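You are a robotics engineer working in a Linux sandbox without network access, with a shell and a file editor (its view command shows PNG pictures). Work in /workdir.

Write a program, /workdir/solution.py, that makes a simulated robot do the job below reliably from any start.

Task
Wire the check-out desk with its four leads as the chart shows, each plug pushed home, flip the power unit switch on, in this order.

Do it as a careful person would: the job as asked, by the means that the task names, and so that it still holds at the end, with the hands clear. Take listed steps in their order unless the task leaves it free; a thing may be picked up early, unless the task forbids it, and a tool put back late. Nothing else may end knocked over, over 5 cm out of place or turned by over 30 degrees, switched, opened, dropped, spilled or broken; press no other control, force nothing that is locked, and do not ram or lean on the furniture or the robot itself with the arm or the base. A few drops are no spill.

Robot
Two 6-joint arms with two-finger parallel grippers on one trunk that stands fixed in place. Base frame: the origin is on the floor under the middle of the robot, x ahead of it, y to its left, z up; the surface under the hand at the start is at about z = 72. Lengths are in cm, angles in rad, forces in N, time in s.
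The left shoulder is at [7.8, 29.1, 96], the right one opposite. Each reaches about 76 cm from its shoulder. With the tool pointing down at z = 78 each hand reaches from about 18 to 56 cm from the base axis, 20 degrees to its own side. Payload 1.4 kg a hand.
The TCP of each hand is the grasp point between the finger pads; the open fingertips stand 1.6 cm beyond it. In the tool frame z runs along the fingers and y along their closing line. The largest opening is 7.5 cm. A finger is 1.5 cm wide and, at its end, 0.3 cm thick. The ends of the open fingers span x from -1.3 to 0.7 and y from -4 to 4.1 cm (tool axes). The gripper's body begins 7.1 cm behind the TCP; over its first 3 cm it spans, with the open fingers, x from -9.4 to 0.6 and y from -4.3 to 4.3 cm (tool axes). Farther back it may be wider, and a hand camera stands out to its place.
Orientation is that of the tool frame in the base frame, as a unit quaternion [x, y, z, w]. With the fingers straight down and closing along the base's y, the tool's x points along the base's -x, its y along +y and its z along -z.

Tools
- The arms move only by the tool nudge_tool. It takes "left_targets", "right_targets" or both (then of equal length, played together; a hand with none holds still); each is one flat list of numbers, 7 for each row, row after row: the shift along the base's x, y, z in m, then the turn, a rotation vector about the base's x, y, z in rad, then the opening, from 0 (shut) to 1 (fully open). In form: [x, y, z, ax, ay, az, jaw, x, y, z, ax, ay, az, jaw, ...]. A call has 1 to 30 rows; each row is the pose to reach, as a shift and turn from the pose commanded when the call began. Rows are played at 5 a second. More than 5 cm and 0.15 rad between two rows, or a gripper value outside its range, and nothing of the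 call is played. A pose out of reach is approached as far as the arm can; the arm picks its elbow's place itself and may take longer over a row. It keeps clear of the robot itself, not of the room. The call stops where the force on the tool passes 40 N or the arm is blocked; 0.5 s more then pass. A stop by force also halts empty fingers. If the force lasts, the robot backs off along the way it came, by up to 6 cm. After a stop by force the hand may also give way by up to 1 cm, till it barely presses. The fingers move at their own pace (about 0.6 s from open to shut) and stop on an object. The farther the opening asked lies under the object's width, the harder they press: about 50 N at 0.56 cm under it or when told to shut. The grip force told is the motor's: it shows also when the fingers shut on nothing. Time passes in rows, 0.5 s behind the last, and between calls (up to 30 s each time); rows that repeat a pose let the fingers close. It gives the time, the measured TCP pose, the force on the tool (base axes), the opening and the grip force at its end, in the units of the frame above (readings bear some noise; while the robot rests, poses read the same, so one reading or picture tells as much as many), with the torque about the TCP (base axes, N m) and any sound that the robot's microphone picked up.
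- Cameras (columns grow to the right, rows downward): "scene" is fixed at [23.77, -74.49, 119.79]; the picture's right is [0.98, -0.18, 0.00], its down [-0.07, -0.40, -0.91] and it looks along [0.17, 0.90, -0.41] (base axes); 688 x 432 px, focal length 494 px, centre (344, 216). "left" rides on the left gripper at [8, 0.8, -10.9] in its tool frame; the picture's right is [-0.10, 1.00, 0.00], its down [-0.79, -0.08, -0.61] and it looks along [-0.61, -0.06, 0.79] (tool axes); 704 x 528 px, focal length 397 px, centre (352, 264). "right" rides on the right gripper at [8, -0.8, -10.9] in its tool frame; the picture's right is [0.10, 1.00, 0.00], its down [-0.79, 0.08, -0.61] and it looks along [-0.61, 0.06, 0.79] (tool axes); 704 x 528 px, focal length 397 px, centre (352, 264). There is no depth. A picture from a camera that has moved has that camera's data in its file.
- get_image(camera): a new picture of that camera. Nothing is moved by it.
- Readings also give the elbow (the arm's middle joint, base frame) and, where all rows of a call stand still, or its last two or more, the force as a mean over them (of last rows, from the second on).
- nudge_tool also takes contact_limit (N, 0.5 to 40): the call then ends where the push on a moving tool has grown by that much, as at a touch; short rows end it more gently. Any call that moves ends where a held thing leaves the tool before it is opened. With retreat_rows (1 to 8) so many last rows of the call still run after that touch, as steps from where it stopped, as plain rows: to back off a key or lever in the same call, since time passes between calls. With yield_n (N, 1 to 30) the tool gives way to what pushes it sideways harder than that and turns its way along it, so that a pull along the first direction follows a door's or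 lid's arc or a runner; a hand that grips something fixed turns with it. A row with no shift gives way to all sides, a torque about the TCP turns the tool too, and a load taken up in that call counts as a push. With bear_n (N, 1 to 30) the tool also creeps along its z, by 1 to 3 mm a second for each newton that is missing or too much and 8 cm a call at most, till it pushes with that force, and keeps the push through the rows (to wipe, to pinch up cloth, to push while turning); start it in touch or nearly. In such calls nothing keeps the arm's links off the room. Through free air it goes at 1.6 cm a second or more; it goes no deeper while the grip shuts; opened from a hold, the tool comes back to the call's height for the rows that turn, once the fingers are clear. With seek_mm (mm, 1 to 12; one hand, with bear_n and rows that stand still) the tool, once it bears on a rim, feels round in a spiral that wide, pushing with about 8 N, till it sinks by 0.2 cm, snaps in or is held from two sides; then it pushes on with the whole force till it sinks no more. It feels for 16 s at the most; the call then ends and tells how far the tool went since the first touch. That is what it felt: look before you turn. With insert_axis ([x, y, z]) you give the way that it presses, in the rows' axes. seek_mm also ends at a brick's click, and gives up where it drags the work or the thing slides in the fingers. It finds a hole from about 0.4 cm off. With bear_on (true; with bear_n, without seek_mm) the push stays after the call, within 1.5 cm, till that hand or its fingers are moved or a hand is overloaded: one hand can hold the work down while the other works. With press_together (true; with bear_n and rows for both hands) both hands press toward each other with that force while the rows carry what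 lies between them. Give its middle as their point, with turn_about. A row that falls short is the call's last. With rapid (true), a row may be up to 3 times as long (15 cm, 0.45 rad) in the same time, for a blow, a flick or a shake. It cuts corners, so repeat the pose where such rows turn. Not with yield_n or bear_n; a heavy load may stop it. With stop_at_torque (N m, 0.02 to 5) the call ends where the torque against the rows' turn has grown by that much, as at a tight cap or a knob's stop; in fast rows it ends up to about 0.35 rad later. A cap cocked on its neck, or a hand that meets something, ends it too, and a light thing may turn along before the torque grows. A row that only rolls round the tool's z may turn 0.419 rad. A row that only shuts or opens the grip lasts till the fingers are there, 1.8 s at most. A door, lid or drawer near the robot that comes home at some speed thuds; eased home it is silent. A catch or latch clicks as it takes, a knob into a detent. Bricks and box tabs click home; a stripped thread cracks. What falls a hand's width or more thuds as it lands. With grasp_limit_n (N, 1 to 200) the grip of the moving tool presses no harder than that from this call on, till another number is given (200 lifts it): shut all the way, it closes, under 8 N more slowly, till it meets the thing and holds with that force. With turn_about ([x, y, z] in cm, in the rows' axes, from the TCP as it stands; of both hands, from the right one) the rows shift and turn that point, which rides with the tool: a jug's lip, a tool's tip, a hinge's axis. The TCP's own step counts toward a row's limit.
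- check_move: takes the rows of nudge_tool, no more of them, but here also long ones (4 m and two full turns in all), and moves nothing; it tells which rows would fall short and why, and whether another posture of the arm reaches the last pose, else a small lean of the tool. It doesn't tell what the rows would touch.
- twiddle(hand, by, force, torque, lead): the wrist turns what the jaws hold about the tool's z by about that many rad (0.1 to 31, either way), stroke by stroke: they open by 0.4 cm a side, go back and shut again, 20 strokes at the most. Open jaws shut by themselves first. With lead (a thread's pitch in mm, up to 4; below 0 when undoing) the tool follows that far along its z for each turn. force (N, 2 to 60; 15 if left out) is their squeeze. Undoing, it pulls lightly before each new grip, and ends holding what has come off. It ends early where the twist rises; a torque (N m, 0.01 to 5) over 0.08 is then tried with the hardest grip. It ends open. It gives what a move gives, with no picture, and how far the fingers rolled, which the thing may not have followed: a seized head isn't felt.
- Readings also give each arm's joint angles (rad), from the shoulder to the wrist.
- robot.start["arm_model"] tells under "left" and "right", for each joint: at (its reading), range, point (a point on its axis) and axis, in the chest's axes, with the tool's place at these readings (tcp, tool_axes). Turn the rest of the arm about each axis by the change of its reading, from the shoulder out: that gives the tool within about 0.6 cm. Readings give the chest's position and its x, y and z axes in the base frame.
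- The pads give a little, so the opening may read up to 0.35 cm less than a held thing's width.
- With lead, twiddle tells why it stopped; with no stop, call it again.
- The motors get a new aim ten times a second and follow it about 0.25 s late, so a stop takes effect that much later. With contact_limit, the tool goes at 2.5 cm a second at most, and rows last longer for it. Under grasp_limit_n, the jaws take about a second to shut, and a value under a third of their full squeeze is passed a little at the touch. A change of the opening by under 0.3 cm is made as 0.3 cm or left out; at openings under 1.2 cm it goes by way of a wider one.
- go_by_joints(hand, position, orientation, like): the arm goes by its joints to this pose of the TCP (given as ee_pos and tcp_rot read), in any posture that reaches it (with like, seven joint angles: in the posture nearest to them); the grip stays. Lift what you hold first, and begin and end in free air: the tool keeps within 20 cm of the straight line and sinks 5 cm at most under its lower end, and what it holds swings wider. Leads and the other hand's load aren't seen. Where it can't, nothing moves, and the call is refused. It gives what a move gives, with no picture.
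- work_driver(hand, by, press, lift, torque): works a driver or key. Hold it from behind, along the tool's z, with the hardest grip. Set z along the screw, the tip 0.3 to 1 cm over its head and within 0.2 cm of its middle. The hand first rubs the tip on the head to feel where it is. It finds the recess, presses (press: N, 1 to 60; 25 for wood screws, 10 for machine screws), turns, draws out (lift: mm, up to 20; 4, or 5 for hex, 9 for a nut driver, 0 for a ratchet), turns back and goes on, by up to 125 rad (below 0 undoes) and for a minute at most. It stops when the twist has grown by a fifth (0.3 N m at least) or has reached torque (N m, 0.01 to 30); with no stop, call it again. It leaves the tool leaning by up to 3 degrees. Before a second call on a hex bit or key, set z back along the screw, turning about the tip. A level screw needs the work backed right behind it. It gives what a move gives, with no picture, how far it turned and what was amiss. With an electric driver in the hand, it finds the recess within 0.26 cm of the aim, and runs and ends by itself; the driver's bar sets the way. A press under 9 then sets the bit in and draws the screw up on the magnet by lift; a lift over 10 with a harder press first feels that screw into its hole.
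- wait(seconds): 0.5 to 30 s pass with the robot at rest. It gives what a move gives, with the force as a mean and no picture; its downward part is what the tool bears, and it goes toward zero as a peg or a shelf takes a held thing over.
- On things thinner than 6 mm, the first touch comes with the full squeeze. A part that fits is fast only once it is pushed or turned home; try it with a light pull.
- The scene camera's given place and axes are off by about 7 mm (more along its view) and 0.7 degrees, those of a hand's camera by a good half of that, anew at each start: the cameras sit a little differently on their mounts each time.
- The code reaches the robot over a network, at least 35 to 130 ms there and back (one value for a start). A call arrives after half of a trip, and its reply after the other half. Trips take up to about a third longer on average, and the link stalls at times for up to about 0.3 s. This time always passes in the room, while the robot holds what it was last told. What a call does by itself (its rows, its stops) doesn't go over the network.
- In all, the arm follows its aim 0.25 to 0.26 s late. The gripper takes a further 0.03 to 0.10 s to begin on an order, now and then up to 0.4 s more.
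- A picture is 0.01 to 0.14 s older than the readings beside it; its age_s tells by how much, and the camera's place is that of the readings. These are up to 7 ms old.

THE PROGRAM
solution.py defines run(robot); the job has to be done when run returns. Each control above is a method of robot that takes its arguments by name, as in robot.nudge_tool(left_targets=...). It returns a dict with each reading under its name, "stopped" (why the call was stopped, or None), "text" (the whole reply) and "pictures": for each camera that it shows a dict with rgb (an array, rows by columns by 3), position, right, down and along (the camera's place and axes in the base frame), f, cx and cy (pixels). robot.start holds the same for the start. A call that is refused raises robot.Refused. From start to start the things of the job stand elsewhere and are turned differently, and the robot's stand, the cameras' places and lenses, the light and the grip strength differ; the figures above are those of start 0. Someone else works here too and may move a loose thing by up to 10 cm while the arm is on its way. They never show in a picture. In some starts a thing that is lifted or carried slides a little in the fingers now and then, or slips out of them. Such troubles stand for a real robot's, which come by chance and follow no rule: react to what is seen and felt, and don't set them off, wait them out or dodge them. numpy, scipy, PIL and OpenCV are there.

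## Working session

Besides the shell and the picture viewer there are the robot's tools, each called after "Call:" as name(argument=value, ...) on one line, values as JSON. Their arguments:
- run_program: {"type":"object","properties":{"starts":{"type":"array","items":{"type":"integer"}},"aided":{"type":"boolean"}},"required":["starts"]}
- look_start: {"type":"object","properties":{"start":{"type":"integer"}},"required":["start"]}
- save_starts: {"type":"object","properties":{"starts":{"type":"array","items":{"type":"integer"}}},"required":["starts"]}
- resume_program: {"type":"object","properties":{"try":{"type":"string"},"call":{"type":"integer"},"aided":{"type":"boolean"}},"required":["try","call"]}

Start 0 reads:
t: 0.0
left_ee_pos: [28.95, 16.7, 97.72]
left_tcp_rot: [0.004, 1.0, 0.0, 0.002]
left_ft_force: [-1.0, -0.2, -0.8]
left_ft_torque: [0.0, -0.02, 0.01]
left_finger_gap: 7.51
left_grasp_force: 0.1
left_joint angles: [0.456, 0.117, 0.0, 1.71, 1.309, 1.573, 0.445]
left_elbow: [10.6, 27.8, 122.19]
right_ee_pos: [26.44, -7.16, 97.78]
right_tcp_rot: [-0.005, 1.0, -0.002, 0.004]
right_ft_force: [-0.7, 0.2, 0.2]
right_ft_torque: [0.0, -0.01, 0.0]
right_finger_gap: 7.51
right_grasp_force: 0.0
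right_joint angles: [0.749, 0.248, 0.0, 1.552, 1.339, 1.578, 0.738]
right_elbow: [12.19, -24.19, 121.61]
chest position: [-0.0, 0.0, 96.0]
chest axes: [[1.0, 0.0, 0.0], [0.0, 1.0, 0.0], [0.0, 0.0, 1.0]]
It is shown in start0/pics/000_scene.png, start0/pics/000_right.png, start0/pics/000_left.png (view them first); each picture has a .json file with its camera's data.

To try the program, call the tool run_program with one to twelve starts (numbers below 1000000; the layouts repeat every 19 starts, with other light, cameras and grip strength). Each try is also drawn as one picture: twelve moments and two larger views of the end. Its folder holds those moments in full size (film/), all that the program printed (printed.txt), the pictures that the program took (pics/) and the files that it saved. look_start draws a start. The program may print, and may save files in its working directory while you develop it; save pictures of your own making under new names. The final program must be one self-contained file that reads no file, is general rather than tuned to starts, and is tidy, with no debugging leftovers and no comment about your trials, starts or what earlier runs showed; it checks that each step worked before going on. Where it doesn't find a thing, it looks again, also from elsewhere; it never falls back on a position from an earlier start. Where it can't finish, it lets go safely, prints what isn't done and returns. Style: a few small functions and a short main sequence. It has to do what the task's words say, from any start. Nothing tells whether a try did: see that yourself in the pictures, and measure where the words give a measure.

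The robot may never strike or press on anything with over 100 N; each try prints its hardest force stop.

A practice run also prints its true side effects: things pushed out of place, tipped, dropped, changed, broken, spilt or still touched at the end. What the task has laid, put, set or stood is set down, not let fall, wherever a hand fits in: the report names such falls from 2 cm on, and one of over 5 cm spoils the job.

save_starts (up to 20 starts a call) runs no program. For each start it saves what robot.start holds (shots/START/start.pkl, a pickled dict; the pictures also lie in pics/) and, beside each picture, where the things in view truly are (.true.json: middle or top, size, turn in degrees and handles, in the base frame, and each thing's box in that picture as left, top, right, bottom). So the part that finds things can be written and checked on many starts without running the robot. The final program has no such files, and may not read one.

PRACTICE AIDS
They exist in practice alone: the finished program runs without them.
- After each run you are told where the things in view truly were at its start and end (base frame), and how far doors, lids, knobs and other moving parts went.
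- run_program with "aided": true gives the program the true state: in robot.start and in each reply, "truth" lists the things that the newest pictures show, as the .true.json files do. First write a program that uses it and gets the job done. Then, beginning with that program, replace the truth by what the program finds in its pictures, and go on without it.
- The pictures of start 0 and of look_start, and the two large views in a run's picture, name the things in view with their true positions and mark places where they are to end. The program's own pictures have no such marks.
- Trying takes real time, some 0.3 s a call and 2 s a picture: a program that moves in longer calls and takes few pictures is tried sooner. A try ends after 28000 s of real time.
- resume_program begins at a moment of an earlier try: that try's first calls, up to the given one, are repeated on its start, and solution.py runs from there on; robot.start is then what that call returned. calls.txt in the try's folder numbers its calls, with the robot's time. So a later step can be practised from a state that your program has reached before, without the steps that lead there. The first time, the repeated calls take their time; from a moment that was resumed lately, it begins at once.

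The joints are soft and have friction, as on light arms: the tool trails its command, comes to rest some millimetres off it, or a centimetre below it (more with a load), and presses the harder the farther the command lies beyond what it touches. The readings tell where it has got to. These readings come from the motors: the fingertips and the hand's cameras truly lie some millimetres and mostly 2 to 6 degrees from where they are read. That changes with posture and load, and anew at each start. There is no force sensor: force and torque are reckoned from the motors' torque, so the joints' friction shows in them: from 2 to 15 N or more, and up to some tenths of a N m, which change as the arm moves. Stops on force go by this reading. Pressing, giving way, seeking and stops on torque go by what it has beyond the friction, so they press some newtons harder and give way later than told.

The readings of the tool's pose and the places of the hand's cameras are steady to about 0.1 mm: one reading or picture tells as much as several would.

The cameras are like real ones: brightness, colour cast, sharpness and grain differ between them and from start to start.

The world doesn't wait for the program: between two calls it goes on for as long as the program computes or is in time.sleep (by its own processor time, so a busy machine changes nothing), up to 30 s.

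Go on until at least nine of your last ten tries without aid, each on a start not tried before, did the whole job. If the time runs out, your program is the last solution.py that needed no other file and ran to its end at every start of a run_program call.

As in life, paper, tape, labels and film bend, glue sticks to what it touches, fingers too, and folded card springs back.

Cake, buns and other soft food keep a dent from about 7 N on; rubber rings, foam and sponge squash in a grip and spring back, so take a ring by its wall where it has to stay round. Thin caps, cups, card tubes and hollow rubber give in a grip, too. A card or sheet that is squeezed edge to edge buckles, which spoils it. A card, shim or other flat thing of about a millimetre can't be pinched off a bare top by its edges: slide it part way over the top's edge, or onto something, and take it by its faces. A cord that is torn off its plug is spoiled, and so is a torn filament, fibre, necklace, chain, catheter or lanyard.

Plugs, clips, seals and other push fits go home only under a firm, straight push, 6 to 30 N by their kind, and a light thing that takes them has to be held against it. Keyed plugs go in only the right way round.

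```bash
cd /workdir; ls -laR . | head -50; cat start0/pics/*.json; nproc; free -g; python3 -V
```

```text
.:
total 16
drwxr-xr-x  4 agent agent 4096 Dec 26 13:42 .
drwxr-xr-x 22 root  root  4096 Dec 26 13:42 ..
drwxr-xr-x  2 agent agent 4096 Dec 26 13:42 pics
drwxr-xr-x  3 agent agent 4096 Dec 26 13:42 start0

./pics:
total 8
drwxr-xr-x 2 agent agent 4096 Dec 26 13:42 .
drwxr-xr-x 4 agent agent 4096 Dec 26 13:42 ..

./start0:
total 12
drwxr-xr-x 3 agent agent 4096 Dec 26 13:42 .
drwxr-xr-x 4 agent agent 4096 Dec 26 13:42 ..
drwxr-xr-x 2 agent agent 4096 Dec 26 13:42 pics

./start0/pics:
total 1496
drwxr-xr-x 2 agent agent   4096 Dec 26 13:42 .
drwxr-xr-x 3 agent agent   4096 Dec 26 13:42 ..
-rw-r--r-- 1 agent agent    196 Jan  1  1970 000_left.json
-rw-r--r-- 1 agent agent 555038 Jan  1  1970 000_left.png
-rw-r--r-- 1 agent agent    196 Jan  1  1970 000_right.json
-rw-r--r-- 1 agent agent 567392 Jan  1  1970 000_right.png
-rw-r--r-- 1 agent agent    196 Jan  1  1970 000_scene.json
-rw-r--r-- 1 agent agent 384732 Jan  1  1970 000_scene.png
{"position": [20.84, 17.63, 108.56], "right": [0.107, 0.9943, -0.0012], "down": [0.783, -0.0836, 0.6164], "along": [0.6128, -0.0669, -0.7874], "f": 396.7, "cx": 352.0, "cy": 264.0, "age_s": 0.103}{"position": [18.31, -7.99, 108.64], "right": [-0.1078, 0.9942, -0.0052], "down": [0.7812, 0.088, 0.6181], "along": [0.6149, 0.0626, -0.7861], "f": 396.7, "cx": 352.0, "cy": 264.0, "age_s": 0.112}{"position": [23.77, -74.49, 119.79], "right": [0.9832, -0.1826, 0.0], "down": [-0.0741, -0.3989, -0.914], "along": [0.1669, 0.8986, -0.4057], "f": 494.2, "cx": 344.0, "cy": 216.0, "age_s": 0.121}2
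               total        used        free      shared  buff/cache   available
Mem:               3           0           3           0           0           3
Swap:              0           0           0
Python 3.13.15
```

View /workdir/start0/pics/000_scene.png

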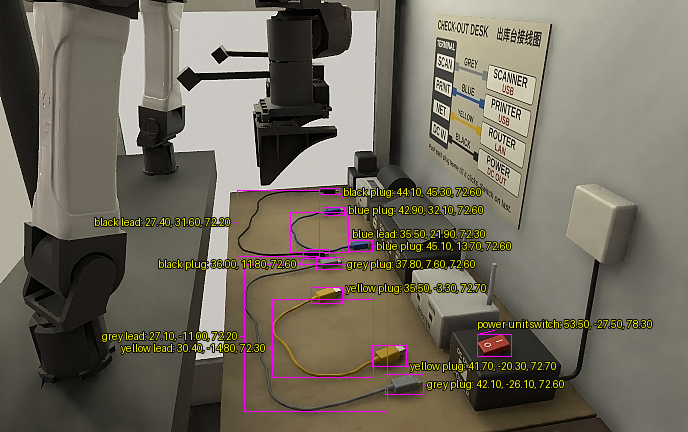

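View /workdir/start0/pics/000_right.png

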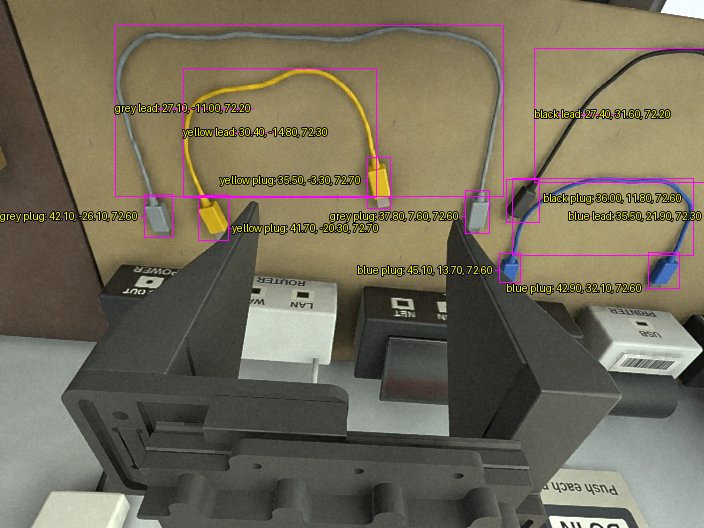

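View /workdir/start0/pics/000_left.png

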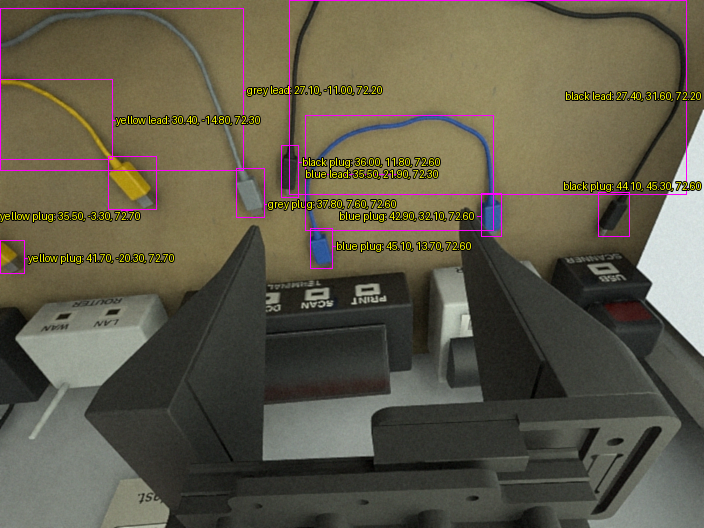

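Call:
save_starts(starts=[0,1,2,3,4,5,6,7,8,9,10,11,12,13,14,15,16,17,18])

```text
shots/0: start.pkl, pics/000_scene.true.json, pics/000_right.true.json, pics/000_left.true.json
shots/1: start.pkl, pics/000_scene.true.json, pics/000_right.true.json, pics/000_left.true.json
shots/2: start.pkl, pics/000_scene.true.json, pics/000_right.true.json, pics/000_left.true.json
shots/3: start.pkl, pics/000_scene.true.json, pics/000_right.true.json, pics/000_left.true.json
shots/4: start.pkl, pics/000_scene.true.json, pics/000_right.true.json, pics/000_left.true.json
shots/5: start.pkl, pics/000_scene.true.json, pics/000_right.true.json, pics/000_left.true.json
shots/6: start.pkl, pics/000_scene.true.json, pics/000_right.true.json, pics/000_left.true.json
shots/7: start.pkl, pics/000_scene.true.json, pics/000_right.true.json, pics/000_left.true.json
shots/8: start.pkl, pics/000_scene.true.json, pics/000_right.true.json, pics/000_left.true.json
shots/9: start.pkl, pics/000_scene.true.json, pics/000_right.true.json, pics/000_left.true.json
shots/10: start.pkl, pics/000_scene.true.json, pics/000_right.true.json, pics/000_left.true.json
shots/11: start.pkl, pics/000_scene.true.json, pics/000_right.true.json, pics/000_left.true.json
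shots/12: start.pkl, pics/000_scene.true.json, pics/000_right.true.json, pics/000_left.true.json
shots/13: start.pkl, pics/000_scene.true.json, pics/000_right.true.json, pics/000_left.true.json
shots/14: start.pkl, pics/000_scene.true.json, pics/000_right.true.json, pics/000_left.true.json
shots/15: start.pkl, pics/000_scene.true.json, pics/000_right.true.json, pics/000_left.true.json
shots/16: start.pkl, pics/000_scene.true.json, pics/000_right.true.json, pics/000_left.true.json
shots/17: start.pkl, pics/000_scene.true.json, pics/000_right.true.json, pics/000_left.true.json
shots/18: start.pkl, pics/000_scene.true.json, pics/000_right.true.json, pics/000_left.true.json
```

Call:
look_start(start=1)

```text
t: 0.0
left_ee_pos: [30.9, 24.51, 97.67]
left_tcp_rot: [0.004, 1.0, -0.003, 0.0]
left_ft_force: [-0.4, 0.2, -1.0]
left_ft_torque: [-0.03, 0.02, 0.0]
left_finger_gap: 7.5
left_grasp_force: 0.1
left_joint angles: [0.182, 0.098, 0.0, 1.737, 1.306, 1.564, 0.175]
left_elbow: [10.49, 29.2, 122.3]
right_ee_pos: [26.86, -2.88, 97.75]
right_tcp_rot: [-0.009, 1.0, 0.005, -0.004]
right_ft_force: [0.4, -0.1, 0.4]
right_ft_torque: [0.02, -0.01, -0.02]
right_finger_gap: 7.5
right_grasp_force: 0.0
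right_joint angles: [0.817, 0.382, 0.0, 1.379, 1.379, 1.559, 0.801]
right_elbow: [14.09, -21.41, 120.51]
chest position: [-0.0, 0.0, 95.98]
chest axes: [[1.0, 0.0, 0.0], [0.0, 1.0, 0.0], [0.0, 0.0, 1.0]]
pictures: runs/002_start1/pics/000_scene.png, runs/002_start1/pics/000_right.png, runs/002_start1/pics/000_left.png
```

```bash
cd /workdir; ls -R shots/0; cat shots/0/pics/000_scene.true.json; echo; python3 -c "
import pickle
d=pickle.load(open('shots/0/start.pkl','rb'))
for k,v in d.items():
    if k!='pictures': print(k,':',v)
print({k:{a:(b if a!='rgb' else b.shape) for a,b in v.items()} for k,v in d['pictures'].items()})
"; pip list 2>/dev/null
```

```text
shots/0:
pics
start.pkl

shots/0/pics:
000_left.json
000_left.png
000_left.true.json
000_right.json
000_right.png
000_right.true.json
000_scene.json
000_scene.png
000_scene.true.json
{"time_s": 0.0, "things": [{"name": "grey lead", "centre": [27.1, -11.0, 72.2], "corners": [[35.4, 7.3, 72.6], [22.8, 3.8, 72.2], [26.7, -26.4, 72.2], [39.8, -26.5, 72.6]], "top_z": 72.6, "box": [244, 264, 387, 411]}, {"name": "grey plug", "centre": [37.8, 7.6, 72.6], "size": [1.8, 1.3, 5.1], "yaw": -83.0, "tilt": 90, "foot_top_z": [72.0, 73.3], "box": [316, 257, 343, 269]}, {"name": "grey plug", "centre": [42.1, -26.1, 72.6], "size": [1.8, 1.3, 5.1], "yaw": -83.0, "tilt": 90, "foot_top_z": [72.0, 73.3], "box": [385, 374, 423, 394]}, {"name": "blue lead", "centre": [35.5, 21.9, 72.3], "corners": [[40.6, 31.8, 72.6], [34.3, 29.9, 72.2], [35.6, 14.4, 72.2], [42.8, 13.4, 72.6]], "top_z": 72.7, "box": [290, 212, 348, 252]}, {"name": "blue plug", "centre": [42.9, 32.1, 72.6], "size": [1.8, 1.3, 5.1], "yaw": -83.0, "tilt": 90, "foot_top_z": [72.0, 73.3], "box": [323, 207, 344, 215]}, {"name": "blue plug", "centre": [45.1, 13.7, 72.6], "size":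 [1.8, 1.3, 5.1], "yaw": -83.0, "tilt": 90, "foot_top_z": [72.0, 73.3], "box": [348, 240, 372, 251]}, {"name": "yellow lead", "centre": [30.4, -14.8, 72.3], "corners": [[33.1, -4.2, 72.7], [26.3, -9.0, 72.2], [31.0, -21.7, 72.2], [39.3, -21.1, 72.7]], "top_z": 72.7, "box": [272, 299, 373, 377]}, {"name": "yellow plug", "centre": [35.5, -3.3, 72.7], "size": [1.8, 1.5, 5.5], "yaw": -70.0, "tilt": 90, "foot_top_z": [72.0, 73.5], "box": [311, 287, 342, 303]}, {"name": "yellow plug", "centre": [41.7, -20.3, 72.7], "size": [1.8, 1.5, 5.5], "yaw": -70.0, "tilt": 90, "foot_top_z": [72.0, 73.5], "box": [372, 345, 406, 366]}, {"name": "black lead", "centre": [27.4, 31.6, 72.2], "corners": [[28.6, 46.7, 72.2], [21.6, 17.2, 72.2], [33.7, 12.3, 72.6], [41.8, 45.8, 72.6]], "top_z": 72.6, "box": [237, 190, 319, 256]}, {"name": "black plug", "centre": [44.1, 45.3, 72.6], "size": [1.4, 1.3, 5.2], "yaw": -104.0, "tilt": 90, "foot_top_z": [72.0, 73.3], "box": [319, 188, 339, 194]}, {"name": "black plug", "centre": [36.0, 11.8, 72.6], "size": [1.4, 1.3, 5.2], "yaw": -104.0, "tilt": 90, "foot_top_z": [72.0, 73.3], "box": [303, 249, 329, 258]}, {"name": "power unit switch", "centre": [53.5, -27.5, 78.3], "moves": "turns", "axis": [0.0, 1.0, 0.0], "pivot": [53.5, -27.5, 78.1], "now": -14.0, "shut_open": [-14.0, 14.0], "box": [477, 334, 511, 356]}]}
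stopped : None
text : t: 0.0
left_ee_pos: [28.95, 16.7, 97.72]
left_tcp_rot: [0.004, 1.0, 0.0, 0.002]
left_ft_force: [-1.0, -0.2, -0.8]
left_ft_torque: [0.0, -0.02, 0.01]
left_finger_gap: 7.51
left_grasp_force: 0.1
left_joint angles: [0.456, 0.117, 0.0, 1.71, 1.309, 1.573, 0.445]
left_elbow: [10.6, 27.8, 122.19]
right_ee_pos: [26.44, -7.16, 97.78]
right_tcp_rot: [-0.005, 1.0, -0.002, 0.004]
right_ft_force: [-0.7, 0.2, 0.2]
right_ft_torque: [0.0, -0.01, 0.0]
right_finger_gap: 7.51
right_grasp_force: 0.0
right_joint angles: [0.749, 0.248, 0.0, 1.552, 1.339, 1.578, 0.738]
right_elbow: [12.19, -24.19, 121.61]
chest position: [-0.0, 0.0, 96.0]
chest axes: [[1.0, 0.0, 0.0], [0.0, 1.0, 0.0], [0.0, 0.0, 1.0]]
t : 0.0
left_ee_pos : [28.95, 16.7, 97.72]
left_tcp_rot : [0.004, 1.0, 0.0, 0.002]
left_ft_force : [-1.0, -0.2, -0.8]
left_ft_torque : [0.0, -0.02, 0.01]
left_finger_gap : 7.51
left_grasp_force : 0.1
left_joint angles : [0.456, 0.117, 0.0, 1.71, 1.309, 1.573, 0.445]
left_elbow : [10.6, 27.8, 122.19]
right_ee_pos : [26.44, -7.16, 97.78]
right_tcp_rot : [-0.005, 1.0, -0.002, 0.004]
right_ft_force : [-0.7, 0.2, 0.2]
right_ft_torque : [0.0, -0.01, 0.0]
right_finger_gap : 7.51
right_grasp_force : 0.0
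right_joint angles : [0.749, 0.248, 0.0, 1.552, 1.339, 1.578, 0.738]
right_elbow : [12.19, -24.19, 121.61]
chest position : [-0.0, 0.0, 96.0]
chest axes : [[1.0, 0.0, 0.0], [0.0, 1.0, 0.0], [0.0, 0.0, 1.0]]
arm_model : {'left': {'at': [0.45483, 0.11764, 0.0, 1.7113, 1.30882, 1.57202, 0.44523], 'range': [[-2.58309, 3.01942], [-1.53589, 2.05949], [0.0, 0.0], [0.03491, 3.05433], [-1.53589, 1.53589], [0.03491, 3.10669], [-2.05949, 2.05949]], 'point': [[6.0, 30.0, -4.09], [7.8, 29.12, 0.0], [7.8, 29.12, 0.0], [10.58, 27.76, 26.22], [33.23, 16.68, 25.77], [36.81, 14.93, 18.38], [33.28, 16.67, 14.84]], 'axis': [[0.0, 0.0, -1.0], [0.4393, 0.8984, 0.0], [0.0, 0.0, 0.0], [0.4393, 0.8984, 0.0], [0.4393, 0.8984, 0.0], [0.8984, -0.4393, 0.004], [-0.0041, 0.0006, 1.0]], 'slides': [False, False, False, False, False, False, False], 'tcp': [28.93, 16.7, 1.72], 'tool_axes': [[-0.9999, 0.0095, -0.0041], [0.0095, 1.0, -0.0005], [0.0041, -0.0006, -1.0]]}, 'right': {'at': [0.74805, 0.24819, 0.0, 1.5523, 1.33797, 1.57778, 0.73775], 'range': [[-2.58309, 3.01942], [-1.53589, 2.05949], [0.0, 0.0], [0.03491, 3.05433], [-1.53589, 1.53589], [0.03491, 3.10669], [-2.05949, 2.05949]], 'point': [[6.0, -30.0, -4.09], [7.46, -28.64, 0.0], [7.46, -28.64, 0.0], [12.22, -24.23, 25.59], [30.71, -7.07, 25.86], [33.62, -4.37, 18.47], [30.75, -7.06, 14.93]], 'axis': [[0.0, 0.0, 1.0], [-0.6802, 0.733, 0.0], [0.0, 0.0, 0.0], [-0.6802, 0.733, 0.0], [-0.6802, 0.733, 0.0], [-0.733, -0.6802, -0.0033], [0.0072, -0.0029, -1.0]], 'slides': [False, False, False, False, False, False, False], 'tcp': [26.44, -7.15, 1.8], 'tool_axes': [[-0.9999, -0.0103, -0.0071], [-0.0103, 0.9999, -0.003], [0.0072, -0.0029, -1.0]]}}
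{'scene': {'position': array([ 23.77, -74.49, 119.79]), 'right': array([ 0.9832, -0.1826,  0.    ]), 'down': array([-0.0741, -0.3989, -0.914 ]), 'along': array([ 0.1669,  0.8986, -0.4057]), 'f': 494.2, 'cx': 344.0, 'cy': 216.0, 'age_s': 0.121, 'rgb': (432, 688, 3)}, 'right': {'position': array([ 18.31,  -7.99, 108.64]), 'right': array([-0.1078,  0.9942, -0.0052]), 'down': array([0.7812, 0.088 , 0.6181]), 'along': array([ 0.6149,  0.0626, -0.7861]), 'f': 396.7, 'cx': 352.0, 'cy': 264.0, 'age_s': 0.112, 'rgb': (528, 704, 3)}, 'left': {'position': array([ 20.84,  17.63, 108.56]), 'right': array([ 0.107 ,  0.9943, -0.0012]), 'down': array([ 0.783 , -0.0836,  0.6164]), 'along': array([ 0.6128, -0.0669, -0.7874]), 'f': 396.7, 'cx': 352.0, 'cy': 264.0, 'age_s': 0.103, 'rgb': (528, 704, 3)}}
```

View /workdir/runs/002_start1/pics/000_scene.png

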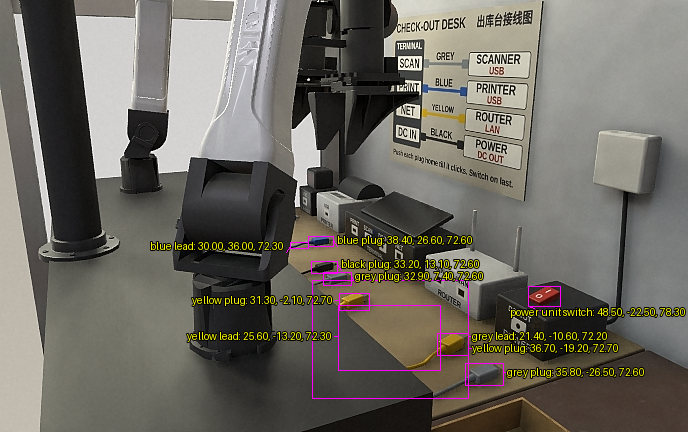

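```bash
cd /workdir; mkdir -p dev view; cat > dev/mont.py <<'E'
import pickle, numpy as np, cv2
for cam in ['scene','left','right']:
    for k,rng in enumerate([range(0,6),range(6,12),range(12,19)]):
        ims=[]
        for s in rng:
            d=pickle.load(open(f'shots/{s}/start.pkl','rb'))
            im=d['pictures'][cam]['rgb'][:,:,::-1].copy()
            cv2.putText(im,str(s),(10,30),0,1,(0,0,255),2)
            ims.append(im)
        while len(ims)%3: ims.append(np.zeros_like(ims[0]))
        cv2.imwrite(f'view/m_{cam}{k}.png',np.vstack([np.hstack(ims[i:i+3]) for i in range(0,len(ims),3)]))
for s in range(19):
    d=pickle.load(open(f'shots/{s}/start.pkl','rb'))
    p=d['pictures']
    print(s,d['left_ee_pos'],d['right_ee_pos'],d['chest position'],p['scene']['position'],p['scene']['f'],p['left']['f'],p['right']['f'],d['arm_model']['left']['point'][0],d['arm_model']['right']['point'][0])
E
python3 dev/mont.py
```

```text
0 [28.95, 16.7, 97.72] [26.44, -7.16, 97.78] [-0.0, 0.0, 96.0] [ 23.77 -74.49 119.79] 494.2 396.7 396.7 [6.0, 30.0, -4.09] [6.0, -30.0, -4.09]
1 [30.9, 24.51, 97.67] [26.86, -2.88, 97.75] [-0.0, 0.0, 95.98] [ -4.3  -70.17 108.72] 556.7 396.7 396.7 [6.0, 30.0, -4.09] [6.0, -30.0, -4.09]
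2 [30.65, 12.75, 97.74] [30.7, -12.43, 97.71] [-0.01, -0.0, 96.01] [ 14.42 -79.03 108.55] 514.6 396.7 396.7 [6.0, 30.0, -4.09] [6.0, -30.0, -4.09]
3 [30.51, 13.67, 97.57] [31.63, -10.3, 97.69] [-0.01, -0.02, 96.02] [ 10.62 -62.48 138.87] 451.9 396.7 396.7 [6.0, 30.0, -4.09] [6.0, -30.0, -4.09]
4 [29.17, 16.01, 97.7] [26.25, -7.06, 97.69] [-0.02, -0.01, 96.02] [  2.63 -66.65 110.85] 537.7 396.7 396.7 [6.0, 30.0, -4.09] [6.0, -30.0, -4.09]
5 [30.02, 14.29, 102.64] [31.3, -11.01, 97.74] [-0.0, 0.0, 96.0] [ 23.06 -80.46 103.91] 536.7 396.7 396.7 [6.0, 30.0, -4.09] [6.0, -30.0, -4.09]
6 [30.41, 13.99, 101.3] [29.86, -15.21, 97.71] [0.01, 0.0, 95.99] [ 12.32 -17.07 175.86] 365.2 396.7 396.7 [6.0, 30.0, -4.09] [6.0, -30.0, -4.09]
7 [28.97, 16.28, 100.31] [30.3, -13.58, 97.72] [-0.01, -0.03, 96.0] [ -0.35 -73.49 106.18] 547.7 396.7 396.7 [6.0, 30.0, -4.09] [6.0, -30.0, -4.09]
8 [29.75, 14.63, 102.28] [30.29, -13.9, 101.97] [-0.01, -0.01, 96.0] [ -2.92 -96.28 150.85] 593.5 396.7 396.7 [6.0, 30.0, -4.09] [6.0, -30.0, -4.09]
9 [30.71, 12.43, 97.73] [24.88, -10.79, 102.65] [-0.0, -0.02, 96.01] [ 18.08  40.84 174.8 ] 399.4 396.7 396.7 [6.0, 30.0, -4.09] [6.0, -30.0, -4.09]
10 [29.26, 16.0, 97.69] [30.43, -13.14, 97.74] [0.02, -0.0, 96.0] [ 22.42  33.8  175.25] 394.7 396.7 396.7 [6.0, 30.0, -4.09] [6.0, -30.0, -4.09]
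11 [29.35, 15.95, 97.7] [26.28, -7.34, 97.65] [0.0, -0.01, 96.0] [ -3.94 -72.36 105.69] 555.4 396.7 396.7 [6.0, 30.0, -4.09] [6.0, -30.0, -4.09]
12 [26.38, 7.23, 102.3] [25.11, -10.84, 102.56] [-0.01, -0.01, 96.0] [ 23.1  -82.41 109.44] 521.6 396.7 396.7 [6.0, 30.0, -4.09] [6.0, -30.0, -4.09]
13 [30.75, 12.35, 97.87] [26.03, -7.72, 97.7] [-0.0, -0.0, 96.0] [ 1.1000e-01 -7.6090e+01  1.1417e+02] 522.2 396.7 396.7 [6.0, 30.0, -4.09] [6.0, -30.0, -4.09]
14 [30.69, 12.57, 97.83] [25.33, -10.03, 101.06] [-0.01, 0.0, 96.01] [ 19.32 -70.1  134.64] 438.0 396.7 396.7 [6.0, 30.0, -4.09] [6.0, -30.0, -4.09]
15 [26.26, 6.64, 97.79] [30.42, -13.83, 97.78] [-0.0, 0.01, 96.0] [ 19.69 -82.84 107.84] 515.2 396.7 396.7 [6.0, 30.0, -4.09] [6.0, -30.0, -4.09]
16 [24.78, 10.69, 101.17] [30.54, -13.14, 97.67] [-0.02, 0.0, 95.99] [ 24.43   7.88 180.76] 420.3 396.7 396.7 [6.0, 30.0, -4.09] [6.0, -30.0, -4.09]
17 [33.61, 20.94, 97.72] [31.74, -9.9, 97.74] [0.01, 0.0, 96.02] [   9.62 -106.26  134.7 ] 593.5 396.7 396.7 [6.0, 30.0, -4.09] [6.0, -30.0, -4.09]
18 [31.87, 23.62, 102.87] [26.32, -7.43, 97.71] [-0.02, -0.01, 96.0] [  3.8  -69.66 103.94] 559.5 396.7 396.7 [6.0, 30.0, -4.09] [6.0, -30.0, -4.09]
```

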